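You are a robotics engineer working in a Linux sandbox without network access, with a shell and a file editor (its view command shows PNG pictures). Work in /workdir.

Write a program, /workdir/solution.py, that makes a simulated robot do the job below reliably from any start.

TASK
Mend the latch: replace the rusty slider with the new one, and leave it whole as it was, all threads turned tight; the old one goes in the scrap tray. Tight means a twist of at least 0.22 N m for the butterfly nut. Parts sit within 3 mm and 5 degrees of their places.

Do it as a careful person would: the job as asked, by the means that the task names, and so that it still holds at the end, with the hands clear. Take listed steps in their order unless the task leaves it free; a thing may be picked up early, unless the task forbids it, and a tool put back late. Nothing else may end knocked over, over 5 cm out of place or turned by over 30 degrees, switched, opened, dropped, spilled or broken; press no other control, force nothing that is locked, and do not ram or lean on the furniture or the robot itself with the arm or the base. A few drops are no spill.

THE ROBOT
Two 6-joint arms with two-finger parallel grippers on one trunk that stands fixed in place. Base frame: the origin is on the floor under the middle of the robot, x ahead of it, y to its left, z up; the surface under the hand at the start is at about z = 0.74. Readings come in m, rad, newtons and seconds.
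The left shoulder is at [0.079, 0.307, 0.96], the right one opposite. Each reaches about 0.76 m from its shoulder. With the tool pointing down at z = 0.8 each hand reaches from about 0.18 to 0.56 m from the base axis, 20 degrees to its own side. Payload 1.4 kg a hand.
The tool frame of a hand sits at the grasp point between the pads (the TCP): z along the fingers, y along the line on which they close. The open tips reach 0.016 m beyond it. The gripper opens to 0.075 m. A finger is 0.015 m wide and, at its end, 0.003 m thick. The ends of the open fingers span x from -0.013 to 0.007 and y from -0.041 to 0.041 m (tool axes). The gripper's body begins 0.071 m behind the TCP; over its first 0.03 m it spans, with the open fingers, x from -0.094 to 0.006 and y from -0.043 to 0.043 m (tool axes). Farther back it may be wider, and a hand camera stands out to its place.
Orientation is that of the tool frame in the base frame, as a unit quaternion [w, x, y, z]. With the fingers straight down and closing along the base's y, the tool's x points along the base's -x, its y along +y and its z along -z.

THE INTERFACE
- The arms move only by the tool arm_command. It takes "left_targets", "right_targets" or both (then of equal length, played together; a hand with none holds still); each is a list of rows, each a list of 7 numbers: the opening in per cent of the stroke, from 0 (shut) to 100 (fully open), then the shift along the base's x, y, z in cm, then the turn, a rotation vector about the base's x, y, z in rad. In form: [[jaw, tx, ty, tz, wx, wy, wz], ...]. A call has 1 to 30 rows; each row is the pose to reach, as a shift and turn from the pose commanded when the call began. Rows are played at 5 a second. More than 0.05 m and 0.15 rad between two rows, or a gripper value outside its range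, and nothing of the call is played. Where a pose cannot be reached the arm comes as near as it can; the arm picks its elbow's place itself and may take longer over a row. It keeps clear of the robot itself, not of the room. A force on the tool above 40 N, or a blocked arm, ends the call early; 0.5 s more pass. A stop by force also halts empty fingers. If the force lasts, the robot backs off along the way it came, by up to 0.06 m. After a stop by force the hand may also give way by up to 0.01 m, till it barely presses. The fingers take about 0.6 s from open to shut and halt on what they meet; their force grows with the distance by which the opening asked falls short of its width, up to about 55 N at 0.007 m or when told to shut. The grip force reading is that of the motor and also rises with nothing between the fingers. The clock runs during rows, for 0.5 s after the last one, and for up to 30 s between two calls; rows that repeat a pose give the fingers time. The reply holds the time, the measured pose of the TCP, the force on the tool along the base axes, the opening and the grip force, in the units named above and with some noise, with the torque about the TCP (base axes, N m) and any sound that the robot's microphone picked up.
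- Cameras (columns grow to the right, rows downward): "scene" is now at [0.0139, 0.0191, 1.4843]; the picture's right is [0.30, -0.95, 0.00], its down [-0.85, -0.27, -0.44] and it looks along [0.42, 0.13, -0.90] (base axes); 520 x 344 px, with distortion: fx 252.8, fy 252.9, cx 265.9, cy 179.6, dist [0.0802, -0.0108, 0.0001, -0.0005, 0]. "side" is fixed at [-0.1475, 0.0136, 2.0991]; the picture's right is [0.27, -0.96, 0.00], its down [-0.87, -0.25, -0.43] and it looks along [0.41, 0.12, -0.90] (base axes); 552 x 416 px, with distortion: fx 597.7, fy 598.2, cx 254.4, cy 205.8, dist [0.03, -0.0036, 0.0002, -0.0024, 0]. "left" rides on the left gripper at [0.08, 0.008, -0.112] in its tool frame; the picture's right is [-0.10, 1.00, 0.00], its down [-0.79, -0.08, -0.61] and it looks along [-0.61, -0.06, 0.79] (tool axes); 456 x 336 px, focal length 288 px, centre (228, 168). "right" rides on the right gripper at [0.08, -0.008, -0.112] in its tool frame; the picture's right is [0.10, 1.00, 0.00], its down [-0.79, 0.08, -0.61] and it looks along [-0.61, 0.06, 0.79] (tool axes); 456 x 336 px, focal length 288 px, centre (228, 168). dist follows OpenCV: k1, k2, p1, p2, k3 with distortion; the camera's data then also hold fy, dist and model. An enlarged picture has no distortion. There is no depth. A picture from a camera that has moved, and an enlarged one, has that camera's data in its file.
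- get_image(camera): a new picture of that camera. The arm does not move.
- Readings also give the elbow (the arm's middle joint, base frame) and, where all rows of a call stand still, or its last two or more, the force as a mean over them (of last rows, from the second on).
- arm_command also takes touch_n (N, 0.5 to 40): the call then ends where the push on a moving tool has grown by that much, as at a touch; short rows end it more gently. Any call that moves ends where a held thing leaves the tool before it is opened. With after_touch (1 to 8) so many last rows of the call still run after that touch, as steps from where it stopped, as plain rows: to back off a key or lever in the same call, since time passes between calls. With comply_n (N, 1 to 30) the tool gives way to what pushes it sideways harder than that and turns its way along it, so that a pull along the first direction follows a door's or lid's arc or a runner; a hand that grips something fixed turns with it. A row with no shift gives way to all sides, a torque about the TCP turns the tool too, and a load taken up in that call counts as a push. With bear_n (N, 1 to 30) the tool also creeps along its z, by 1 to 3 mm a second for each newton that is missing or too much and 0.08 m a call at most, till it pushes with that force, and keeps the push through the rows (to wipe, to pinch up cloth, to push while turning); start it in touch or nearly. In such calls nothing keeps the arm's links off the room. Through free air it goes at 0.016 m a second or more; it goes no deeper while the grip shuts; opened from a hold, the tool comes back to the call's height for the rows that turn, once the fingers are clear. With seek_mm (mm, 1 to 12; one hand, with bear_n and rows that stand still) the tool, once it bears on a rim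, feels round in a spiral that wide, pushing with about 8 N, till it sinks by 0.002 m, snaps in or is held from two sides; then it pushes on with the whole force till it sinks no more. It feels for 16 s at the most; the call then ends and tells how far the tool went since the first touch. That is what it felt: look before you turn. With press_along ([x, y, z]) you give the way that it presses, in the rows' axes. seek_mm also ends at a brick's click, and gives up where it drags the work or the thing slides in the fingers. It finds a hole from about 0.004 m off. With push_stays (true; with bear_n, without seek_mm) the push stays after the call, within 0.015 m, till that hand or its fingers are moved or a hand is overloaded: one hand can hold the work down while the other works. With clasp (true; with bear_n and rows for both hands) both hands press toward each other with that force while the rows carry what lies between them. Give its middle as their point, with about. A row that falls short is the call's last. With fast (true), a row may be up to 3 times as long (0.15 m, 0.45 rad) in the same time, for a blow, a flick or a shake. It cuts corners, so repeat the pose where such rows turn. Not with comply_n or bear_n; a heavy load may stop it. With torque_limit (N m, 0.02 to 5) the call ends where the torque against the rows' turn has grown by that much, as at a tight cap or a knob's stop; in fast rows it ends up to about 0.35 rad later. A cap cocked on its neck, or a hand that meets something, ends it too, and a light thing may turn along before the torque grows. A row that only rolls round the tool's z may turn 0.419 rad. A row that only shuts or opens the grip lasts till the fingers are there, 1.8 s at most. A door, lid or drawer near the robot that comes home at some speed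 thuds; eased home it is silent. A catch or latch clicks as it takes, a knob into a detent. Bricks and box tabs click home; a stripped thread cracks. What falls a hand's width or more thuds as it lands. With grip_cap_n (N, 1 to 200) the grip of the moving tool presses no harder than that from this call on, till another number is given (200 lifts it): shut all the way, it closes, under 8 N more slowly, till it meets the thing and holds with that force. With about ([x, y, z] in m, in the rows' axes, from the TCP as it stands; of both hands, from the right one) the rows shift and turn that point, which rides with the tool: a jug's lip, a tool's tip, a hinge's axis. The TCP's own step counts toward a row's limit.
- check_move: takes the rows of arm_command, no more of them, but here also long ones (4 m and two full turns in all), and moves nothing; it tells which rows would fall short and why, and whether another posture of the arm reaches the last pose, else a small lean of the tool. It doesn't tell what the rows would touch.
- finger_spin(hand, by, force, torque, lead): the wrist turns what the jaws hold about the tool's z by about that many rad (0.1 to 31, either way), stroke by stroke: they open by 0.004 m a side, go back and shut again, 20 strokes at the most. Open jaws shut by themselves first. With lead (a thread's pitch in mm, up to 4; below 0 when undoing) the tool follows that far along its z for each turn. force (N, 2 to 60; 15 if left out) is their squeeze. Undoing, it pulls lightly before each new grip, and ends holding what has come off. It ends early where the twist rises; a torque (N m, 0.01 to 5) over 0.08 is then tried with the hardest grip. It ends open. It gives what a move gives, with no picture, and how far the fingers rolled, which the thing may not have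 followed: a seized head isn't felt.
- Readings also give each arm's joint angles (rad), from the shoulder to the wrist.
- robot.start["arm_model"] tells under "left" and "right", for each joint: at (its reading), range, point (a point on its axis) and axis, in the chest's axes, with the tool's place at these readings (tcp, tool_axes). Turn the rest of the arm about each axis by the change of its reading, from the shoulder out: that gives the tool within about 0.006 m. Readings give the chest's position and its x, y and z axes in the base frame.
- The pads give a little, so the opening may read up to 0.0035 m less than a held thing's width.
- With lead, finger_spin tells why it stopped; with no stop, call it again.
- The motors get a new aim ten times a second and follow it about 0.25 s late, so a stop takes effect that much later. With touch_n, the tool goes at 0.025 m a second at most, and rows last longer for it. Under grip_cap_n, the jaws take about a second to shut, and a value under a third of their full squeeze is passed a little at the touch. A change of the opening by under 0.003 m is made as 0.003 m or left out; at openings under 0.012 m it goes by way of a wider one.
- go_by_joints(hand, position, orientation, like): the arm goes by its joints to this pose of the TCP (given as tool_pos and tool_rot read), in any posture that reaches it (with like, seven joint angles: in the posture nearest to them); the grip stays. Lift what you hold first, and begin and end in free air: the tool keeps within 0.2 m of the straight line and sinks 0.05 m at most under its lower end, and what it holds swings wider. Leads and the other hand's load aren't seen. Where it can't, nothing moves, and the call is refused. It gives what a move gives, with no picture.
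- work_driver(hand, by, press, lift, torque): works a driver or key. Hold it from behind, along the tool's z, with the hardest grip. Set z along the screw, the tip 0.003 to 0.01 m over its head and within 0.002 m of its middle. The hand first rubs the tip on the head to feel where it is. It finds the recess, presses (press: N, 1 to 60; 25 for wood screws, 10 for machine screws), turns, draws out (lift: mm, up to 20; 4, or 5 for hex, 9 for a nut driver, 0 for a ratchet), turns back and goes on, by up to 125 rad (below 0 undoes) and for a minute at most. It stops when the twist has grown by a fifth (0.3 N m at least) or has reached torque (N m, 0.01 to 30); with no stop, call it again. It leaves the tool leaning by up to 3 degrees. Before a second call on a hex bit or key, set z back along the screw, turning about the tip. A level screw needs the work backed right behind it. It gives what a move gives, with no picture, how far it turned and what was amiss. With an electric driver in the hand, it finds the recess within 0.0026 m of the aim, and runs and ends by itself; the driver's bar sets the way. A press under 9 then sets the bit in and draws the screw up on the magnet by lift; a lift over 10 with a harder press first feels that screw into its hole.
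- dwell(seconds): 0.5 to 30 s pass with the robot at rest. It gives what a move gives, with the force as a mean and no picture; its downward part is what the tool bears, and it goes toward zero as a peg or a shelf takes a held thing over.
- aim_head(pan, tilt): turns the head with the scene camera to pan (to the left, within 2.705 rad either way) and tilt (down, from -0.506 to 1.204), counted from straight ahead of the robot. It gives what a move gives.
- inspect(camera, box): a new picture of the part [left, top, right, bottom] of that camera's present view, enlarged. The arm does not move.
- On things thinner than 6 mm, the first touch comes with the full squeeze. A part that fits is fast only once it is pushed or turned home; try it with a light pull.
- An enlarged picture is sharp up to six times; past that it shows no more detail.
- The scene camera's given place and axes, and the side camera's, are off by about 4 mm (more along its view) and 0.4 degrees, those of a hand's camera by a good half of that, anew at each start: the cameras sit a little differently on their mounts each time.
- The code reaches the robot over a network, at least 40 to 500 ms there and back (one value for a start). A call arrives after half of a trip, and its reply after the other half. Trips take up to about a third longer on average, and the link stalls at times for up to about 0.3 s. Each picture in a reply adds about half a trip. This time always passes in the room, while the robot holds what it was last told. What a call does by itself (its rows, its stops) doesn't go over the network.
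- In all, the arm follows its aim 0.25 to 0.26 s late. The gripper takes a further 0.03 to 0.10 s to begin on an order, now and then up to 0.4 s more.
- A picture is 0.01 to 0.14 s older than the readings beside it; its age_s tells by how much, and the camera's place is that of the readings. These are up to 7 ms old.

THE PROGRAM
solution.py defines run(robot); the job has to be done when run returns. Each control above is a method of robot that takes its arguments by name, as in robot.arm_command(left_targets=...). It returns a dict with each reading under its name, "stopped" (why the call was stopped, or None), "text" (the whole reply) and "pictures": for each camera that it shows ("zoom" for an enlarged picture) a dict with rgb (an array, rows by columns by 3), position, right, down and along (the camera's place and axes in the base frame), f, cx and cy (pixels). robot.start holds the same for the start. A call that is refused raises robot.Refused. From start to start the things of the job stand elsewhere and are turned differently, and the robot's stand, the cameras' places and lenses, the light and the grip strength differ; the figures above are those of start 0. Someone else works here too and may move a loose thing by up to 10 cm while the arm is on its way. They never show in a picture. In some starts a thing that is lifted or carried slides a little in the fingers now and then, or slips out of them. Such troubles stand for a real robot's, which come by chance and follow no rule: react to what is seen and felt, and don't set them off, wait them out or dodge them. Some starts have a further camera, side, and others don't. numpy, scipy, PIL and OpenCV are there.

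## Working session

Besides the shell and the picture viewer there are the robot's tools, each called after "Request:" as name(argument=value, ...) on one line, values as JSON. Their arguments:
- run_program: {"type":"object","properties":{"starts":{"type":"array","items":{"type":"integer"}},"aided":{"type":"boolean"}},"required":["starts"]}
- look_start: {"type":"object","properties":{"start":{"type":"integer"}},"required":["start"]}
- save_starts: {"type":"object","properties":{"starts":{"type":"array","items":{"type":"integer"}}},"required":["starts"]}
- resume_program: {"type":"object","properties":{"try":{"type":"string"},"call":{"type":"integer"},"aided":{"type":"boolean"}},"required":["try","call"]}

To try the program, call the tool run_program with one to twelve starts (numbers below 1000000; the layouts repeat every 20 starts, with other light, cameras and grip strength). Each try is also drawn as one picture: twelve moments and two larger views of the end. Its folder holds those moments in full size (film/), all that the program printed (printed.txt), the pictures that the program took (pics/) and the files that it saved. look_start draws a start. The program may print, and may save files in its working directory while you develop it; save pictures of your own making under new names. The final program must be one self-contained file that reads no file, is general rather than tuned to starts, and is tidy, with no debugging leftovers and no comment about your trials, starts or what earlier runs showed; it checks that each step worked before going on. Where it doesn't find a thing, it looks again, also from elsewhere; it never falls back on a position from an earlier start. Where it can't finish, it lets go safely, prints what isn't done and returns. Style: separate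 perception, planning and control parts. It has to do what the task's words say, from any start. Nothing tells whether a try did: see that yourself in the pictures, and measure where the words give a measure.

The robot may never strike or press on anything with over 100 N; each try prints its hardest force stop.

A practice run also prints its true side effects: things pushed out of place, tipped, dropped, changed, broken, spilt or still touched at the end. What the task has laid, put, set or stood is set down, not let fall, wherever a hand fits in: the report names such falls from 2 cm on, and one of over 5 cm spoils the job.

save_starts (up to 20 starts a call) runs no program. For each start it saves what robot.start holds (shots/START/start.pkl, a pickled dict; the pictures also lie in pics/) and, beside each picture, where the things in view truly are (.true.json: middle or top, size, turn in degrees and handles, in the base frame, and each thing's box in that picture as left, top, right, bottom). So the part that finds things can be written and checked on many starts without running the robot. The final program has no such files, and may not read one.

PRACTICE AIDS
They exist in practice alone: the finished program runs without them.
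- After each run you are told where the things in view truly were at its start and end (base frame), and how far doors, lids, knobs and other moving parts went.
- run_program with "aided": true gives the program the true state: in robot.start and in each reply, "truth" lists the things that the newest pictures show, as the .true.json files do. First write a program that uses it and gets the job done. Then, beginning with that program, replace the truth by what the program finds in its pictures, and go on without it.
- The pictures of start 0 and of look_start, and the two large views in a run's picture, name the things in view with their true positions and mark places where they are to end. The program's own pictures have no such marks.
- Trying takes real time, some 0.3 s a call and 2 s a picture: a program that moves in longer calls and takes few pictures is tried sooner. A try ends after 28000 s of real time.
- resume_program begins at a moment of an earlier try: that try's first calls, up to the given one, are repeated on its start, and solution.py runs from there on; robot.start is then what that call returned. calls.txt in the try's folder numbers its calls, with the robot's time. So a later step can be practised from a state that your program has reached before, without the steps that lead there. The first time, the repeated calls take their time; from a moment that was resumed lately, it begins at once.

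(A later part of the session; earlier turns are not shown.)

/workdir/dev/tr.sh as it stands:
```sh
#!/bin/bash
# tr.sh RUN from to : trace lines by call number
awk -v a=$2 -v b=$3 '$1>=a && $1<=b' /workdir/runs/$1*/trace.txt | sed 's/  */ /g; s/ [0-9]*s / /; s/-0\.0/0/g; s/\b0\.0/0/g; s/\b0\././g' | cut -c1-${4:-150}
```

```bash
cd /workdir && for r in 025_start61 025_start65 025_start69 021_start50 021_start54 021_start42; do n=$(grep -m1 "MOVE rusty" runs/$r/trace.txt | cut -d' ' -f1); echo $r; dev/tr.sh $r $n $((n+14)) 100 | grep -E "grasp|slide z"; done
```

```text
025_start61
94 grasp z32 off [-1.0 .1 -1.8][.1 .3 .1] F [-1 -1 -1] w26.5 
96 slide z24 off [6.2 -5.7 6.5][-1.6 -1.2 0] F [-1 -0 0] w6.7 
97 slide z24 off [5.5 -5.6 6.7][-1.6 -1.2 .1] F [2 -0 1] w6.7 
98 slide z24 off [4.9 -8.1 6.4][-2.2 -.9 -.1] F [-0 0 2] w6.7 
99 slide z24 off [3.5 -8.9 6.6][-2.5 -1.0 0] F [1 0 2] w6.7 
025_start65
87 grasp z31 off [-1.0 .4 -.9][-.1 .2 -.1] F [0 -0 0] w26.3 
89 slide z26 off [-1.6 -6.7 4.2][-1.9 .3 -.1] F [1 -0 2] w6.7 
90 slide z26 off [-2.2 -7.0 4.6][-1.8 .2 0] F [-1 -1 2] w6.7 
91 slide z26 off [-3.2 -9.8 4.7][-2.5 .5 -.1] F [-1 -0 2] w6.7 
92 slide z25 off [-4.9 -11.0 5.3][-2.8 .9 .2] F [-1 -2 2] w6.7 
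025_start69
76 grasp z32 off [.4 -.1 -1.1][-.2 -.2 -.2] F [1 -0 -1] w26.2 
78 slide z22 off [-.9 -8.3 9.3][-2.4 0 .2] F [-2 -1 0] w6.8 
79 slide z22 off [-1.3 -7.8 9.0][-2.4 .2 .1] F [-3 -1 0] w6.8 
80 slide z22 off [-.9 -8.7 8.9][-2.8 0 .1] F [2 -1 2] w6.8 
81 slide z22 off [-2.0 -9.4 8.8][-3.0 .1 0] F [-1 -1 2] w6.8 
021_start50
78 grasp z28 off [-1.0 .3 .2][-.1 .1 .2] F [-1 -0 -0] w25.9 
80 slide z28 off [.1 -.1 .3][.2 .1 .1] F [-2 -0 2] w6.7 
81 slide z28 off [-.1 .5 .4][.3 -.2 .2] F [1 -0 2] w6.7 
82 slide z28 off [.8 0 .8][.3 .1 .1] F [2 1 1] w6.7 
83 slide z28 off [-.3 -1.0 .1][.1 .3 .3] F [-1 0 1] w6.7 
021_start54
120 grasp z28 off [-1.0 -.7 0][0 .2 -.1] F [-0 0 -1] w25.8 
122 slide z28 off [.7 -.5 -.2][.1 0 .2] F [0 -0 1] w6.6 
123 slide z28 off [-.4 .7 -.1][.3 -.1 .3] F [-0 -1 -1] w6.6 
124 slide z28 off [1.1 -.7 -.3][.4 0 -.1] F [-4 -1 1] w6.6 
125 slide z28 off [1.1 1.0 -.3][.7 -.2 .2] F [-0 -2 1] w6.6 
021_start42
103 grasp z28 off [.3 .2 .9][.1 .2 0] F [0 0 -0] w26.1 
105 slide z29 off [1.1 -1.7 -.2][-.1 0 -.1] F [4 1 0] w6.6 
106 slide z29 off [.6 -.8 -.7][.3 .1 .1] F [0 0 2] w6.6 
107 slide z29 off [.3 -1.5 -.6][.2 .1 .1] F [1 -1 1] w6.6 
108 slide z29 off [0 .4 -.6][.4 .1 .2] F [-2 -2 1] w6.6 
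```

```bash
cd /workdir; wc -l src/*.py dev/*.py; ls runs | tail -30
```

```text
    93 src/a_geometry.py
   102 src/b_shapes.py
   111 src/c_models.py
   217 src/d_fit.py
   204 src/e_scene.py
    48 src/f_handcam.py
    85 src/m_chain.py
    79 src/n_space.py
   155 src/o_plan.py
   117 src/r_arm.py
   315 src/s_hand.py
   154 src/t_job.py
    84 dev/ba.py
    42 dev/ba2.py
     4 dev/build.py
    25 dev/bundle.py
     4 dev/ed.py
    18 dev/f1.py
    49 dev/f2.py
    26 dev/h1.py
    13 dev/h2.py
    43 dev/kin.py
    47 dev/lib.py
    35 dev/mock.py
    12 dev/mock_stubs.py
    14 dev/mont.py
    33 dev/plan_t.py
    19 dev/rect.py
    10 dev/refit.py
     9 dev/show.py
     6 dev/t.py
    15 dev/x10.py
    21 dev/x11.py
    14 dev/x9.py
    20 dev/x_base.py
    45 dev/x_log.py
  2288 total
021_start48
021_start50
021_start54
022_start40
022_start46
023_start40
024_start61
024_start63
024_start64
024_start65
024_start67
024_start69
024_start71
024_start72
024_start73
024_start75
024_start76
024_start77
025_start61
025_start63
025_start64
025_start65
025_start67
025_start69
025_start71
025_start72
025_start73
025_start75
025_start76
025_start77
```

```bash
cd /workdir; cat src/a_geometry.py src/b_shapes.py src/c_models.py
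```

```text
import itertools
from collections import Counter, namedtuple

import cv2
import numpy as np
from scipy.spatial import ConvexHull
from scipy.spatial.transform import Rotation

MM = 0.001
DEG = np.pi / 180
UP = np.array([0.0, 0.0, 1.0])
TABLE = 0.74


class Trouble(Exception):
    """A step did not work."""


# ======================================================================================
# Geometry: poses are 4 x 4 matrices, in metres
# ======================================================================================

def pose(position=(0, 0, 0), turn=(0, 0, 0)):
    """Pose from a position and a rotation vector or matrix."""
    T = np.eye(4)
    turn = np.asarray(turn, float)
    T[:3, :3] = turn if turn.ndim == 2 else cv2.Rodrigues(turn)[0]
    T[:3, 3] = position
    return T


def frame(position, axes):
    """Pose from a position and three roughly square axes."""
    return pose(position, Rotation.from_matrix(np.array(axes, float).T).as_matrix())


def shift(x=0.0, y=0.0, z=0.0):
    return pose((x, y, z))


def roll(angle):
    return pose(turn=(angle, 0, 0))


def pitch(angle):
    return pose(turn=(0, angle, 0))


def spin(angle):
    return pose(turn=(0, 0, angle))


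def inv(T):
    return pose(-T[:3, :3].T @ T[:3, 3], T[:3, :3].T)


def apply(T, points):
    return np.asarray(points, float) @ T[:3, :3].T + T[:3, 3]


def rotvec(T):
    return Rotation.from_matrix(T[:3, :3]).as_rotvec()


def yaw_of(T):
    """The turn about the vertical that is left when a pose is set upright by the shortest way."""
    return np.arctan2(T[1, 0] - T[0, 1], T[0, 0] + T[1, 1])


def tilt_of(T):
    return np.arccos(np.clip(T[..., 2, 2], -1, 1))


def wrap(angle, period=2 * np.pi):
    return (angle + period / 2) % period - period / 2


def norm(v):
    return float(np.linalg.norm(v))


def unit(v):
    return v / np.maximum(np.linalg.norm(v, axis=-1, keepdims=True), 1e-12)


def gap(A, B):
    """The shift and the turn (6 numbers, outer axes) that take pose A to pose B."""
    return np.r_[B[:3, 3] - A[:3, 3], rotvec(B[:3, :3] @ A[:3, :3].T)]


def nudged(T, step):
    """Pose T shifted and turned about its own origin by step (6 numbers, outer axes)."""
    return pose(T[:3, 3] + step[:3], pose(turn=step[3:])[:3, :3] @ T[:3, :3])


# ======================================================================================
# Perception 1: shapes of the things (sizes in mm, z = 0 at each thing's foot)
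# ======================================================================================

class Shape:
    """Convex solids, which hide what is behind them, and points along their edges."""

    def __init__(self, step=2.0):
        self.step = step
        self.points = np.zeros((0, 3))
        self.tangents = np.zeros((0, 3))
        self.corners = []
        self.solids = []
        self.barrels = []

    @property
    def radius(self):
        return np.linalg.norm(self.points[:, :2], axis=1).max()

    @property
    def top(self):
        return np.vstack(self.corners)[:, 2].max()

    def _add(self, points, tangents):
        self.points = np.vstack([self.points, points * MM])
        self.tangents = np.vstack([self.tangents, unit(tangents)])

    def line(self, a, b):
        a, b = np.array(a, float), np.array(b, float)
        n = max(1, int(norm(b - a) / self.step + 0.37))
        self._add(a + np.outer((np.arange(n) + 0.5) / n, b - a), np.tile(b - a, (n, 1)))
        return self

    def outline(self, corners, z):
        for a, b in zip(corners, np.roll(corners, -1, axis=0)):
            self.line((*a, z), (*b, z))
        return self

    def circle(self, x, y, radius, z):
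        n = max(12, int(2 * np.pi * radius / self.step))
        a = 2 * np.pi * np.arange(n) / n
        self._add(np.c_[x + radius * np.cos(a), y + radius * np.sin(a), np.full(n, z)],
                  np.c_[-np.sin(a), np.cos(a), np.zeros(n)])
        return self

    def solid(self, corners):
        self.corners.append(np.array(corners, float) * MM)
        self.solids.append(np.unique(ConvexHull(self.corners[-1]).equations.round(7), axis=0))
        return self

    def block(self, xs, ys, zs):
        return self.solid(list(itertools.product(xs, ys, zs)))

    def prism(self, corners, low, high, foot=True):
        self.solid([(*c, z) for c in corners for z in (low, high)]).outline(corners, high)
        if foot:
            self.outline(corners, low)
        for c in corners:
            self.line((*c, low), (*c, high))
        return self

    def box(self, x0, x1, y0, y1, low, high, foot=True):
        return self.prism([(x0, y0), (x1, y0), (x1, y1), (x0, y1)], low, high, foot)

    def cylinder(self, x, y, radius, low, high, foot=True, top=True):
        a = np.arange(14) * np.pi / 7
        self.solid([(x + radius * np.cos(t), y + radius * np.sin(t), z) for t in a for z in (low, high)])
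        self.barrels.append(np.array([x, y, radius, low, high]) * MM)
        if top:
            self.circle(x, y, radius, high)
        if foot:
            self.circle(x, y, radius, low)
        return self

    def edges(self, eye):
        """Edge points and their directions, with the flanks of cylinders as seen from eye."""
        points, tangents = [self.points], [self.tangents]
        for x, y, radius, low, high in self.barrels:
            away = np.hypot(eye[0] - x, eye[1] - y)
            if away < 1.2 * radius:
                continue
            n = max(1, int((high - low) / (self.step * MM) + 0.37))
            z = low + (np.arange(n) + 0.5) / n * (high - low)
            for side in (-1, 1):
                a = np.arctan2(eye[1] - y, eye[0] - x) + side * np.arccos(radius / away)
                points.append(np.c_[np.full(n, x + radius * np.cos(a)), np.full(n, y + radius * np.sin(a)), z])
                tangents.append(np.tile(UP, (n, 1)))
        return np.vstack(points), np.vstack(tangents)

    def hides(self, eye, points, margin=-0.15 * MM):
        """Which of the points lie behind this shape, grown by margin, as seen from eye."""
        hidden = np.zeros(len(points), bool)
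        for planes in self.solids:
            at_point = points @ planes[:, :3].T + planes[:, 3] - margin
            rate = planes[:, :3] @ eye + planes[:, 3] - margin - at_point
            cross = -at_point / np.where(np.abs(rate) < 1e-12, 1e-12, rate)
            enter = np.where(rate < 0, cross, 0).max(1).clip(0)
            leave = np.where(rate >= 0, cross, 1).min(1).clip(None, 1)
            hidden |= enter < leave
        return hidden


SLIDERS, PEGS = ("rusty slider", "new slider"), ("lock", "pin")
NUTS, LEAFLETS = ("first nut", "second nut"), ("first leaflet", "second leaflet")


def plate_shape():
    s = Shape().box(-150, 150, -88, 88, 0, 4.2).box(-105, 105, -72, 72, 15, 18)
    for y in (-61, 0, 61):
        s.box(-148.5, 148.5, y - 14.4, y + 14.4, 4.2, 14)
    for side in (-1, 1):
        s.circle(-92.2, 60 * side, 5, 18.8).circle(92.2, 60 * side, 5, 18.8)
        s.box(-60, 95.7, 15.7 * side, 19.8 * side, 18, 22)
        s.cylinder(40, 52 * side, 3, 25, 38, foot=False)
    return s.circle(-28, 0, 4.5, 18)


def slider_shape():
    s = Shape().prism([(-105, -15), (98, -15), (105, -9), (105, 9), (98, 15), (-105, 15)], 0, 6)
    s.box(-105, -99, -15, 15, 6, 34)
    return s.outline([(-86, -5), (-41, -5), (-41, 5), (-86, 5)], 6).circle(20, 0, 9.5, 6)


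def cover_shape():
    s = Shape().box(-28, 28, -67, 67, 0, 3.6)
    return s.cylinder(0, 0, 15, 3.6, 20).circle(0, 0, 8.3, 20)


def lock_shape():
    s = Shape(1.0).cylinder(0, 0, 8.1, 0, 35, top=False).cylinder(0, 0, 12, 35, 51.4)
    return s.circle(0, 0, 10.5, 53).circle(0, 0, 5.2, 53).circle(0, 0, 3, 53)


def pin_shape():
    s = Shape(1.0).cylinder(0, 0, 3.8, 1.5, 19, top=False).cylinder(0, 0, 9, 19, 21.3)
    return s.cylinder(0, 0, 7.2, 21.3, 38, foot=False)


def nut_shape():
    s = Shape(1.0).cylinder(0, 0, 8, 0, 10).circle(0, 0, 4.3, 10)
    for side in (-1, 1):
        s.solid([(side * x, y, z) for x, z in ((7, 2), (7, 11), (11, 22), (19, 22), (19, 11)) for y in (-2.5, 2.5)])
    return s


def holder_shape():
    return Shape().box(-55, 55, -30, 30, 0, 40).circle(26, 0, 9.2, 40).circle(-26, 0, 4.7, 40)


def tray_shape():
    s = Shape(3.0)
    for side in (-1, 1):
        for inset, z in ((-0.5, 25), (2.5, 25), (-0.5, 1.5)):
            s.line((-112, (50 - inset) * side, z), (112, (50 - inset) * side, z))
            s.line(((125 - inset) * side, -38, z), ((125 - inset) * side, 38, z))
        s.block((-125, 125), (47.5 * side, 50 * side), (0, 25)).block((122.5 * side, 125 * side), (-50, 50), (0, 25))
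    return s.block((-125, 125), (-50, 50), (0, 4))


def leaflet_shape():
    s = Shape(6.0).box(-97, 96, -210, 210, 0, 2, foot=False)
    s.solid([(x, y, z) for x, z in ((-96, 2), (56, 265), (60, 263), (-92, 2)) for y in (-210, 210)])
    s.line((60, -210, 263), (60, 210, 263)).line((-91.5, -210, 2.2), (-91.5, 210, 2.2))
    for side in (-1, 1):
        s.line((-96, 210 * side, 2), (56, 210 * side, 265)).line((-92, 210 * side, 2), (60, 210 * side, 263))
        s.line((90, 126 * side, 2), (29, 126 * side, 210))
        s.solid([(x, 126 * side + y, z) for x, z in ((90, 2), (29, 210), (-92, 2)) for y in (-1, 1)])
    return s


def robot_shape():
    """The deck that carries the arms, and their swivels."""
    s = Shape().block((-150, 155), (-445, 445), (115, 135))
    return s.block((0, 115), (255, 360), (135, 260)).block((0, 115), (-360, -255), (135, 260))


def gripper_shape(width):
    """In the hand's frame: origin between the finger ends, z up the fingers, the camera toward -x."""
    s, half = Shape(1.0), width / 2 / MM
    for side in (-1, 1):
        def at(*corners):
            return [(x, side * (half + y), z) for x, y, z in corners]
        for path in (at((-6.55, 2, 0), (-6.55, 0, 0), (6.55, 0, 0), (40.5, 1.38, 40)),
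                     at((-6.04, 3.38, 2), (-5.99, 7.71, 26.07), (-5.52, 18.44, 51))):
            for a, b in zip(path, path[1:]):
                s.line(a, b)
        waist = ((-7, 0, 26), (-6, 7.7, 26), (29, 0, 26), (29, 7.7, 26))
        s.solid(at((-6.5, 0, 0), (-6.5, 3, 0), (6.5, 0, 0), (6.5, 3, 0), *waist))
        s.solid(at(*waist, (-5.5, 19, 51), (-7, 1, 75), (-5, 23, 75), (70, 1, 75), (70, 23, 75)))
    return s.block((-7, 94), (-62, 62), (68, 120))


SHAPES = {"plate": plate_shape(), "cover": cover_shape(), "lock": lock_shape(), "pin": pin_shape(),
          "holder": holder_shape(), "tray": tray_shape(), **dict.fromkeys(NUTS, nut_shape()),
          **dict.fromkeys(SLIDERS, slider_shape()), **dict.fromkeys(LEAFLETS, leaflet_shape()),
          "robot": robot_shape()}

# Where each part sits in the whole latch, in the plate's frame (x toward the slider's tip).
SEATS = {"cover": shift(40 * MM, 0, 25 * MM), "lock": shift(40 * MM, 0, 10 * MM), "pin": shift(-28 * MM, 0, 6 * MM),
         **{nut: shift(40 * MM, y * MM, 28.6 * MM) for nut, y in zip(NUTS, (-52, 52))},
         **dict.fromkeys(SLIDERS, shift(20 * MM, 0, 18 * MM))}
SLIDE = 121 * MM  # drawn back this far, a slider is clear of the cover

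# The weight (N) of each thing that is carried, and where it acts.
WEIGHTS = {"lock": (1.5, UP * 32 * MM), "pin": (0.15, UP * 25 * MM), "holder": (1.8, UP * 20 * MM),
           **dict.fromkeys(SLIDERS, (2.9, np.array([-7, 0, 3]) * MM))}

# Where the pegs stand in the holder, and how far above its place a peg's foot passes the rim of a hole.
HOLES = {"lock": shift(26 * MM, 0, 5 * MM), "pin": shift(-26 * MM, 0, 21 * MM)}
RIMS = {("lock", "holder"): [35 * MM], ("lock", "plate"): [35 * MM, 14 * MM],
        ("pin", "holder"): [19 * MM], ("pin", "plate"): [18 * MM, 12 * MM]}
```

```bash
cd /workdir; cat src/d_fit.py src/e_scene.py src/f_handcam.py
```

```text
# ======================================================================================
# Perception 2: pictures, and fitting shapes to the edges in them
# ======================================================================================

class View:
    """A picture with its pinhole camera. eye is the camera's pose as the robot reads it."""

    BINS = 12

    def __init__(self, picture):
        self.f, self.cx, self.cy = picture["f"], picture["cx"] - 0.5, picture["cy"] - 0.5
        self.rgb = np.ascontiguousarray(picture["rgb"], np.uint8)
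        self.dist = np.array(picture.get("dist", np.zeros(5)), float)
        self.lens = np.array([[self.f, 0, self.cx], [0, picture.get("fy", self.f), self.cy], [0, 0, 1]])
        if self.dist.any():
            ideal = np.array([[self.f, 0, self.cx], [0, self.f, self.cy], [0, 0, 1]])
            self.rgb = cv2.undistort(self.rgb, self.lens, self.dist, None, ideal)
        self.height, self.width = self.rgb.shape[:2]
        axes = np.c_[picture["right"], picture["down"], picture["along"]]
        self.eye = pose(picture["position"], Rotation.from_matrix(axes).as_matrix())
        self.blind = np.zeros((self.height, self.width), bool)
        r, g, b = cv2.split(cv2.GaussianBlur(self.rgb.astype(np.float32), (0, 0), 0.7))
        self.colour = cv2.merge([(r + g + b) / 3, 1.3 * (r - g), 0.8 * (g - b)])
        level = cv2.GaussianBlur((r + g + b) / 3, (0, 0), 2.0)[..., None] + 25
        self.du = cv2.Sobel(self.colour, cv2.CV_32F, 1, 0, scale=1 / 8) / level
        self.dv = cv2.Sobel(self.colour, cv2.CV_32F, 0, 1, scale=1 / 8) / level
        self._closeness = {}

    def pixels(self, points):
        """Pixels of points given in the camera's frame."""
        return points[..., :2] / np.maximum(points[..., 2:], 1e-3) * self.f + (self.cx, self.cy)

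    def rays(self, pixels):
        flat = (np.asarray(pixels, float) - (self.cx, self.cy)) / self.f
        return np.concatenate([flat, np.ones_like(flat[..., :1])], axis=-1)

    def shows(self, pixels, border=2):
        u, v = np.rint(pixels).astype(int).T
        inside = (u >= border) & (u < self.width - border) & (v >= border) & (v < self.height - border)
        return inside & ~self.blind[v.clip(0, self.height - 1), u.clip(0, self.width - 1)]

    def box(self, middle, half):
        """A part of the picture, of the picture's shape, that reaches at least half pixels from middle each way."""
        size = np.array([self.width, self.height])
        half = size * np.clip(np.max(half / size), 1 / 12, 1 / 2)
        middle = np.clip(middle, half, size - half)
        return np.rint(np.r_[middle - half, middle + half]).astype(int).tolist()

    def silhouette(self, parts, margin=3):
        """The pixels on or near any of the (shape, pose in the camera)."""
        mask = np.zeros((self.height, self.width), np.uint8)
        for shape, T in parts:
            for corners in shape.corners:
                pixels = self.pixels(apply(T, corners)).clip(-9999, 9999)
                cv2.fillConvexPoly(mask, cv2.convexHull(np.rint(pixels).astype(np.int32)), 1)
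        return cv2.dilate(mask, np.ones((2 * margin + 1,) * 2)) > 0

    @staticmethod
    def clearness(contrast):
        return contrast ** 2 / (contrast ** 2 + 0.025 ** 2)

    def edges_across(self, pixels, normals, reach):
        """Offsets and clearness (0 to 1) of the edges met along each normal, within reach."""
        steps = np.arange(-reach - 0.5, reach + 0.75, 0.5)
        at = (pixels[:, None] + steps[:, None] * normals[:, None]).astype(np.float32)
        du, dv = (cv2.remap(d, at[..., 0], at[..., 1], cv2.INTER_CUBIC) for d in (self.du, self.dv))
        nu, nv = normals[:, 0, None, None], normals[:, 1, None, None]
        across = np.linalg.norm(du * nu + dv * nv, axis=2)
        along = np.linalg.norm(dv * nu - du * nv, axis=2)
        before, here, after = across[:, :-2], across[:, 1:-1], across[:, 2:]
        peak = (here > before) & (here >= after)
        offsets = steps[1:-1] + 0.25 * ((after - before) / np.maximum(2 * here - before - after, 1e-9)).clip(-1, 1)
        aligned = (here ** 2 / (here ** 2 + along[:, 1:-1] ** 2 + 1e-12)) ** 4
        foremost = here / (cv2.dilate(here, np.ones((1, 11))) + 1e-9)
        return offsets, peak * aligned * self.clearness(here) * np.minimum(1, 2 * foremost) ** 2

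    def bins(self, normal_u, normal_v):
        return np.rint(np.arctan2(normal_v, normal_u) * (self.BINS / np.pi)).astype(int) % self.BINS

    def closeness(self, blur):
        """For each edge direction, a map of how near a clear edge of that direction is."""
        if blur not in self._closeness:
            uu, vv, uv = ((a * b).sum(2) for a, b in ((self.du, self.du), (self.dv, self.dv), (self.du, self.dv)))
            angle = 0.5 * np.arctan2(2 * uv, uu - vv)
            contrast = np.sqrt(np.hypot(uu - vv, 2 * uv))
            du, dv = ((contrast * f(angle) * 4000).astype(np.int16) for f in (np.cos, np.sin))
            edge = (cv2.Canny(du, dv, 60, 120, L2gradient=True) > 0) & ~self.blind
            maps = []
            for k in range(self.BINS):
                mine = edge & (np.abs(wrap(angle - k * np.pi / self.BINS, np.pi)) < np.pi / self.BINS)
                away = cv2.distanceTransform((~mine).astype(np.uint8), cv2.DIST_L2, 3).clip(0, 99)
                maps.append(np.where(self.blind, 0.4, np.exp(-0.5 * (away / blur) ** 2)))
            self._closeness[blur] = np.array(maps, np.float32)
        return self._closeness[blur]


def visible_edges(view, parts, T, covers=(), spacing=2.5, border=2):
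    """Edge points and directions (own frame) of a group of (shape, pose) whose pose in the camera is T.

    covers are (shape, pose in the camera) of other things that may be in the way."""
    eye = inv(T)[:3, 3]
    points, tangents = [], []
    for shape, P in parts:
        p, t = shape.edges(apply(inv(P), eye))
        p, t = apply(P, p), t @ P[:3, :3].T
        pixels = view.pixels(apply(T, p))
        length = np.linalg.norm(view.pixels(apply(T, p + t * shape.step * MM)) - pixels, axis=1)
        keep = np.diff(np.floor(np.cumsum(np.minimum(length / spacing, 1))), prepend=0) > 0
        keep &= view.shows(pixels, border) & (apply(T, p)[:, 2] > 0.03)
        points.append(p[keep])
        tangents.append(t[keep])
    points, tangents = np.vstack(points), np.vstack(tangents)
    hidden = np.zeros(len(points), bool)
    for shape, P in parts:
        hidden |= shape.hides(apply(inv(P), eye), apply(inv(P), points))
    for shape, P in covers:
        hidden |= shape.hides(inv(P)[:3, 3], apply(inv(P) @ T, points), 1.5 * MM)
    return points[~hidden], tangents[~hidden]


def outline_in(view, T, points, tangents):
    """Camera-frame points, their pixels and the normals of their edges in the picture."""
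    seen = apply(T, points)
    pixels = view.pixels(seen)
    along = unit(view.pixels(apply(T, points + 1e-4 * tangents)) - pixels)
    return seen, pixels, np.c_[-along[:, 1], along[:, 0]]


def slide_scores(view, pixels, normals, reach, blur):
    """How well an outline meets the picture's edges when slid by up to reach pixels each way."""
    maps = np.pad(view.closeness(blur), ((0, 0), (2 * reach,) * 2, (2 * reach,) * 2), constant_values=0.25)
    corners = np.rint(pixels).astype(int).clip(-reach, (view.width + reach - 1, view.height + reach - 1)) + reach
    total = np.zeros((2 * reach + 1,) * 2, np.float32)
    for k, (u, v) in zip(view.bins(*normals.T), corners):
        total += maps[k, v:v + 2 * reach + 1, u:u + 2 * reach + 1]
    return total / max(len(corners), 1)


class Fit:
    """The pose of a group of shapes that best explains a picture, starting from a guess.

    eye and guess are poses in one frame. spread holds how far the guess may be off: three shifts,
    and three turns about pivot, along that frame's axes. quality is the share of the count edge points
    that meet an edge of the picture, and weakest that share for the direction of edges that fares worst."""

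    def __init__(self, view, eye, parts, guess, spread, pivot=None, covers=()):
        self.view, self.parts, self.guess = view, parts, guess
        self.to_camera = inv(eye)
        self.pivot = shift(*(guess[:3, 3] if pivot is None else pivot))
        self.spread = np.asarray(spread, float)
        self.covers = [(shape, self.to_camera @ P) for shape, P in covers]
        self.step, self.quality, self.weakest, self.count = np.zeros(6), 0.0, 0.0, 0
        self._solve()
        self.pose = self._moved(self.step)

    def _moved(self, step):
        return nudged(self.pivot, step) @ inv(self.pivot) @ self.guess

    def _edges(self, step, spacing=2.5):
        return visible_edges(self.view, self.parts, self.to_camera @ self._moved(step), self.covers, spacing)

    def _outline(self, step, edges):
        """Pixels and normals of the edges, and how fast they move along the normals with the step."""
        T = self._moved(step)
        seen, pixels, normals = outline_in(self.view, self.to_camera @ T, *edges)
        way = np.c_[normals, -(normals * seen[:, :2]).sum(1) / seen[:, 2]] * self.view.f / seen[:, 2:]
        way = way @ self.to_camera[:3, :3]
        lever = apply(T, edges[0]) - self.pivot[:3, 3] - step[:3]
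        return pixels, normals, np.c_[way, np.cross(lever, way)]

    def _starts(self):
        """The likeliest rough steps, found by sliding the outline over the picture at several turns."""
        edges = self._edges(self.step, 5.0)
        if len(edges[0]) < 8:
            return []
        pixels, normals, rates = self._outline(self.step, edges)
        firmness = np.diag(len(pixels) * 4 / self.spread ** 2)
        per_pixel = np.linalg.solve(rates.T @ rates + firmness / 20, rates.T @ normals)
        slid = np.linalg.lstsq(normals, rates, rcond=1e-3)[0]
        reach = int(np.clip(2.8 * np.linalg.norm(slid * self.spread, axis=1).max(), 5, 90))
        wander = np.linalg.inv((slid * self.spread ** 2) @ slid.T + np.eye(2))
        grid = np.stack(np.meshgrid(*[np.arange(-reach, reach + 1)] * 2), axis=-1)
        cost = 0.006 * ((grid @ wander) * grid).sum(-1)
        warp = np.sqrt(np.mean((rates - normals @ slid) ** 2, axis=0)) * self.spread
        found = []
        for turn in np.linspace(-2.5, 2.5, 2 * min(int(warp[5] / 1.4 + 0.5), 8) + 3)[1:-1]:
            step = np.r_[np.zeros(5), turn * self.spread[5]]
            moved, turned, _ = self._outline(step, edges)
            scores = slide_scores(self.view, moved, turned, reach, 2.5) - cost - 0.006 * turn ** 2
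            peaks = np.argwhere(scores >= cv2.dilate(scores, np.ones((7, 7))))
            found += [(scores[v, u], step + per_pixel @ grid[v, u]) for v, u in peaks]
        found.sort(key=lambda item: -item[0])
        return [step for score, step in found[:4] if score > 0.85 * found[0][0]]

    def _refine(self, step):
        for widths in ((4, 3, 3, 2), (2, 1.5, 1.5, 1.2), (1, 1, 1)):
            edges = self._edges(step)
            if len(edges[0]) < 8:
                return step, 0.0, 0.0, 0
            for width in widths:
                pixels, normals, rates = self._outline(step, edges)
                offsets, clearness = self.view.edges_across(pixels, normals, round(2.5 * width) + 1)
                pull = clearness * np.exp(-0.5 * (offsets / width) ** 2)
                offset = offsets[np.arange(len(pull)), pull.argmax(1)]
                weight = pull.max(1) ** 2 / (pull.sum(1) + 0.05)
                normal = rates.T @ (rates * weight[:, None]) / 9 + np.diag(self.spread ** -2)
                step = step + np.linalg.solve(normal, rates.T @ (weight * offset) / 9 - step / self.spread ** 2)
        met = np.linalg.solve(normals.T @ normals + 0.1 * np.eye(2), normals.T @ (normals * weight[:, None]))
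        return step, float(weight.mean()), float(np.linalg.eigvals(met).real.min()), len(weight)

    def _solve(self):
        tries = [self._refine(step) for step in self._starts()]
        if tries:
            self.step, self.quality, self.weakest, self.count = max(
                tries, key=lambda t: t[1] - 0.002 * np.sum((t[0] / self.spread) ** 2))


# ======================================================================================
# Perception 3: where the things are
# ======================================================================================

class Scene:
    """The things that are not in a hand: each lies free, or sits in a carrier and moves with it."""

    def __init__(self):
        self.places = {name: ("plate", seat) for name, seat in SEATS.items() if name != "new slider"}
        self.put("robot", shift(z=TABLE))
        self.ground = None  # a mask of the chart: where the table is clear of unknown things

    def put(self, name, T, carrier=None):
        self.places[name] = (carrier, T)

    def take(self, name):
        self.places.pop(name, None)

    def carrier(self, name):
        return self.places.get(name, (None,))[0]

    def root(self, name):
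        return self.carrier(name) or name

    def knows(self, name):
        return self.root(name) in self.places

    def pose(self, name):
        carrier, T = self.places[name]
        return self.pose(carrier) @ T if carrier else T

    def group(self, name):
        """A thing and all that sits in it, as (shape, pose in that thing's frame)."""
        return [(SHAPES[name], np.eye(4))] + [(SHAPES[part], T) for part, (carrier, T) in self.places.items()
                                              if carrier == name]

    def others(self, *names):
        """All but the named things and what sits in them, as (shape, pose)."""
        return [(SHAPES[name], self.pose(name)) for name in self.places
                if self.knows(name) and name not in names and self.root(name) not in names]

    def measure(self, name, view, eye, spread, covers=()):
        """Where a picture shows a part in its carrier's frame (spread is meant there); None if it is not to be seen."""
        carrier, place = self.places[name]
        back = inv(self.pose(carrier))
        covers = [(shape, back @ T) for shape, T in [*covers, *self.others(name)]]
        fit = Fit(view, back @ eye, self.group(name), place, spread, covers=covers)
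        return fit.pose if fit.quality > 0.3 and fit.weakest > 0.2 else None


class Chart(View):
    """Views from one point, merged into one that looks straight down: rows run along x, columns along y."""

    GRAIN = 2 * MM
    XS, YS = np.arange(0.10, 1.20, GRAIN), np.arange(-0.60, 1.10, GRAIN)

    def __init__(self, views):
        ground = np.stack(np.meshgrid(self.XS, self.YS, TABLE, indexing="ij"), -1)[:, :, 0]
        rgb, seen = np.zeros(ground.shape, np.uint8), np.zeros(ground.shape[:2], bool)
        for view in views:
            pixels = view.pixels(apply(inv(view.eye), ground)).astype(np.float32)
            inside = view.shows(pixels.reshape(-1, 2)).reshape(seen.shape)
            rgb[inside] = cv2.remap(view.rgb, pixels, None, cv2.INTER_LINEAR)[inside]
            seen |= inside
        x, y, z = views[0].eye[:3, 3]
        super().__init__({"rgb": rgb, "f": (z - TABLE) / self.GRAIN, "position": (x, y, z),
                          "cx": (y - self.YS[0]) / self.GRAIN + 0.5, "cy": (x - self.XS[0]) / self.GRAIN + 0.5,
                          "right": (0, 1, 0), "down": (1, 0, 0), "along": (0, 0, -1)})
        self.blind = ~seen | self.covered_by([(SHAPES["robot"], shift(z=TABLE))])
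        self.bare = self._bare_table()
        self.table = cv2.fillConvexPoly(np.zeros_like(self.bare), cv2.convexHull(cv2.findNonZero(self.bare)), 1)

    def _bare_table(self):
        """The large patches that have the commonest hue of the space before the robot."""
        r, g, b = cv2.split(np.log(cv2.GaussianBlur(self.rgb.astype(np.float32), (0, 0), 1.0) + 4))
        hue = np.dstack([r - g, 0.7 * (g - b)])
        before = np.outer(np.abs(self.XS - 0.43) < 0.13, np.abs(self.YS - 0.2) < 0.5) & ~self.blind
        samples = hue[before][::41]
        common = samples[(np.linalg.norm(samples[:, None] - samples, axis=2) < 0.05).sum(1).argmax()]
        self.hue = hue - common
        alike = (np.linalg.norm(self.hue, axis=2) < 0.11).astype(np.uint8)
        _, labels, stats, _ = cv2.connectedComponentsWithStats(cv2.medianBlur(alike, 5))
        patches = [k for k in np.unique(labels[before]) if k and stats[k, cv2.CC_STAT_AREA] > 2000]
        if not patches:
            raise Trouble("the table is not to be seen")
        return np.isin(labels, patches).astype(np.uint8)

    @classmethod
    def depths(cls, mask):
        """How far each pixel lies inside a mask."""
        return cv2.distanceTransform(np.pad(mask, 1), cv2.DIST_L2, 5)[1:-1, 1:-1] * cls.GRAIN

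    @classmethod
    def at(cls, image, x, y):
        rows, columns = np.rint((x - cls.XS[0]) / cls.GRAIN), np.rint((y - cls.YS[0]) / cls.GRAIN)
        return image[rows.astype(int).clip(0, len(cls.XS) - 1), columns.astype(int).clip(0, len(cls.YS) - 1)]

    def covered_by(self, things, margin=3):
        return self.silhouette([(shape, inv(self.eye) @ T) for shape, T in things], margin) & ~self.blind

    def ground(self, known):
        """The part of the table that is bare but for the known things."""
        return self.table & (self.bare | self.covered_by(known, 5))

    def redness(self, T):
        """How much redder than the table a slider at this pose is."""
        x, y, _ = apply(T, np.outer(np.linspace(-30, 90, 25), (MM, 0, 0))).T
        return np.median(self.at(self.hue, x, y)[:, 0])

    def _scores(self, maps, parts, xs, ys, yaw):
        """How well both the lengthwise and the crosswise edges of a group are met, at each place."""
        points, tangents = visible_edges(self, parts, inv(self.eye) @ shift(xs.mean(), ys.mean(), TABLE) @ spin(yaw))
        met = ([], [])
        for i in np.linspace(0, len(points) - 1, 80).astype(int):
            x, y, z = apply(spin(yaw), points[i]) + UP * TABLE - self.eye[:3, 3]
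            down, right = (xs[:, None] + x) / -z, (ys + y) / -z
            dx, dy, dz = apply(spin(yaw), tangents[i])
            if abs(dz) > 0.1:
                dx, dy = np.float32(dx + down * dz), np.float32(dy + right * dz)
            rows = np.rint(down * self.f + self.cy).astype(int).clip(0, self.height - 1)
            columns = np.rint(right * self.f + self.cx).astype(int).clip(0, self.width - 1)
            met[int(abs(tangents[i, 1]) < 0.7)].append(maps.take((self.bins(-dx, dy) * self.height + rows) * self.width + columns))
        return np.sqrt(np.mean(met[0], axis=0) * np.mean(met[1], axis=0))

    def candidates(self, parts, known, count):
        """The poses on the table, beside the known things, at which a group's outline best meets the edges."""
        shape = parts[0][0]
        step = max(4 * MM, shape.radius / 30)
        xs, ys = np.arange(0.16, 0.86, step), np.arange(-0.46, 0.82, step)
        unknown = ~self.covered_by(known)
        maps = self.closeness(0.45 * step / self.GRAIN) * unknown
        possible = self.at(self.depths(self.table & unknown), xs[:, None], ys) > 0.5 * shape.points[:, :2].max(0).min()
        found = []
        for yaw in np.linspace(-np.pi, np.pi, 4 * int(0.57 * shape.radius / step + 4), endpoint=False):
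            score = self._scores(maps, parts, xs, ys, yaw) * possible
            peaks = np.argwhere((score >= cv2.dilate(score, np.ones((9, 9)))) & (score > 0.7 * score.max()))
            found += [(score[i, j], xs[i], ys[j], yaw) for i, j in peaks]
        kept = []
        for _, x, y, yaw in sorted(found, reverse=True)[:60 * count]:
            if all(np.hypot(x - a, y - b) > 20 * MM or abs(wrap(yaw - c, np.pi)) > 15 * DEG for a, b, c in kept):
                kept.append((x, y, yaw))
        return [shift(x, y, TABLE) @ spin(yaw) for x, y, yaw in kept[:count]]


class Lookout:
    """Finds and measures things with a camera that overlooks the table."""

    POSTS = (("scene", 0.35, 1.05), ("side", None, None), ("scene", -0.05, 1.2), ("scene", 0.7, 0.9))
    LIKELY, SURE = 0.42, 0.53  # qualities of a fit

    def __init__(self, robot, scene):
        self.robot, self.scene = robot, scene
        self.posts = [post for post in self.POSTS if post[0] in robot.start["pictures"]]
        self.post = self.wide = self.chart = None

    def go_to(self, post):
        camera, pan, tilt = post
        if post != self.post and pan is not None:
            self.robot.aim_head(pan=pan, tilt=tilt)
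        self.post, self.wide = post, View(self.robot.get_image(camera=camera)["pictures"][camera])

    def zoom(self, point, radius):
        wide, seen = self.wide, apply(inv(self.wide.eye), point)
        middle = cv2.projectPoints(seen[None], np.zeros(3), np.zeros(3), wide.lens, wide.dist)[0].ravel()
        box = wide.box(middle, radius * wide.f / seen[2])
        return View(self.robot.inspect(camera=self.post[0], box=box)["pictures"]["zoom"])

    def examine(self, name, guess):
        """Look closely for a thing near a guessed pose on the table, either way round: the fit's quality, and the pose."""
        if name in SLIDERS and (self.chart.redness(guess) > 0) != (name == "rusty slider"):
            return 0.0, guess
        view = self.zoom(guess[:3, 3] + UP * SHAPES[name].points[:, 2].mean(), SHAPES[name].radius + 10 * MM)
        spread = [6 * MM, 6 * MM, 6 * MM, 0.5 * DEG, 0.5 * DEG, 2 * DEG]
        fit = max((Fit(view, view.eye, self.scene.group(name), guess @ spin(turn), spread, covers=self.scene.others(name))
                   for turn in (0, np.pi)), key=lambda f: f.quality)
        eye, ray = view.eye[:3, 3], fit.pose[:3, 3] - view.eye[:3, 3]
        return fit.quality, shift(*(eye + ray * (TABLE - eye[2]) / ray[2])) @ spin(yaw_of(fit.pose))

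    def find(self, name):
        best = self.LIKELY
        for guess in self.chart.candidates(self.scene.group(name), self.scene.others(name), 4):
            quality, T = self.examine(name, guess)
            if quality > best:
                best = quality
                self.scene.put(name, T)
            if best > self.SURE:
                break
        return self.scene.knows(name)

    def survey(self, names):
        """Find these things anew, from one post after another; returns those that were not found."""
        for name in names:
            self.scene.take(name)
        for post in self.posts:
            self.go_to(post)
            self.chart = Chart([self.wide] + [self.zoom((x, y, TABLE), 0.2) for x in (0.58, 0.32) for y in (-0.18, 0.58, 0.2)])
            names = [name for name in names if not self.find(name)]
            if post == self.posts[0]:
                self.scene.ground = self.chart.ground(self.scene.others())
            if not names:
                break
        return names


class HandCamera:
    """Tells where a hand truly is beside a thing, and how a thing sits in its fingers."""

    def __init__(self, robot, side, read):
        self.robot, self.side = robot, side
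        self.first = View(robot.start["pictures"][side])
        self.given = self.mount = inv(read) @ self.first.eye  # its pose on the hand, as told and as measured

    def view(self, points=None):
        """A new picture; with points (hand's frame), enlarged around them."""
        if points is None:
            return View(self.robot.get_image(camera=self.side)["pictures"][self.side])
        pixels = self.first.pixels(apply(inv(self.mount), points))
        box = self.first.box((pixels.min(0) + pixels.max(0)) / 2, np.ptp(pixels, axis=0) / 2 + 18)
        return View(self.robot.inspect(camera=self.side, box=box)["pictures"]["zoom"])

    def reading(self, view):
        """The hand's pose as the motors read it when the picture was taken."""
        return view.eye @ inv(self.given)

    def calibrate(self, width):
        """Measure on the fingers how the camera sits."""
        fingers = gripper_shape(width)
        fingers.solids = []
        view = self.view(fingers.points[fingers.points[:, 2] < 26 * MM])
        fit = Fit(view, self.given, [(fingers, np.eye(4))], np.eye(4), [3 * MM] * 3 + [0.12 * DEG] * 3)
        if fit.quality > 0.5:
            self.mount = inv(fit.pose) @ self.given
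        return fit.quality > 0.5

    def locate(self, view, hand, parts, place, doubt, covers):
        """The hand's true pose, from the parts of a thing at a place; None if they are not there."""
        spread = np.array([4 * MM] * 3 + [1 * DEG, 1 * DEG, 1.3 * DEG]) * doubt
        fit = Fit(view, hand @ self.mount, parts, place, spread, hand[:3, 3], covers)
        sound = fit.count > 60 and fit.quality > 0.3 and fit.weakest > 0.22 and np.abs(fit.step / spread).max() < 4
        return place @ inv(fit.pose) @ hand if sound else None

    def in_fingers(self, name, hold, width):
        """The pose of a held thing in the hand's frame, near the one expected; None if it is not there."""
        view = self.view(apply(hold, SHAPES[name].points) if name in PEGS else None)
        for doubt in (1, 4):
            spread = [2 * MM * doubt, 0.7 * MM, 2 * MM * doubt, 1 * DEG, 2.5 * DEG * doubt, 1 * DEG]
            fit = Fit(view, self.mount, [(SHAPES[name], np.eye(4))], hold, spread, UP * 6 * MM, [(gripper_shape(width), np.eye(4))])
            if fit.quality > 0.33:
                return fit.pose
        return None
```

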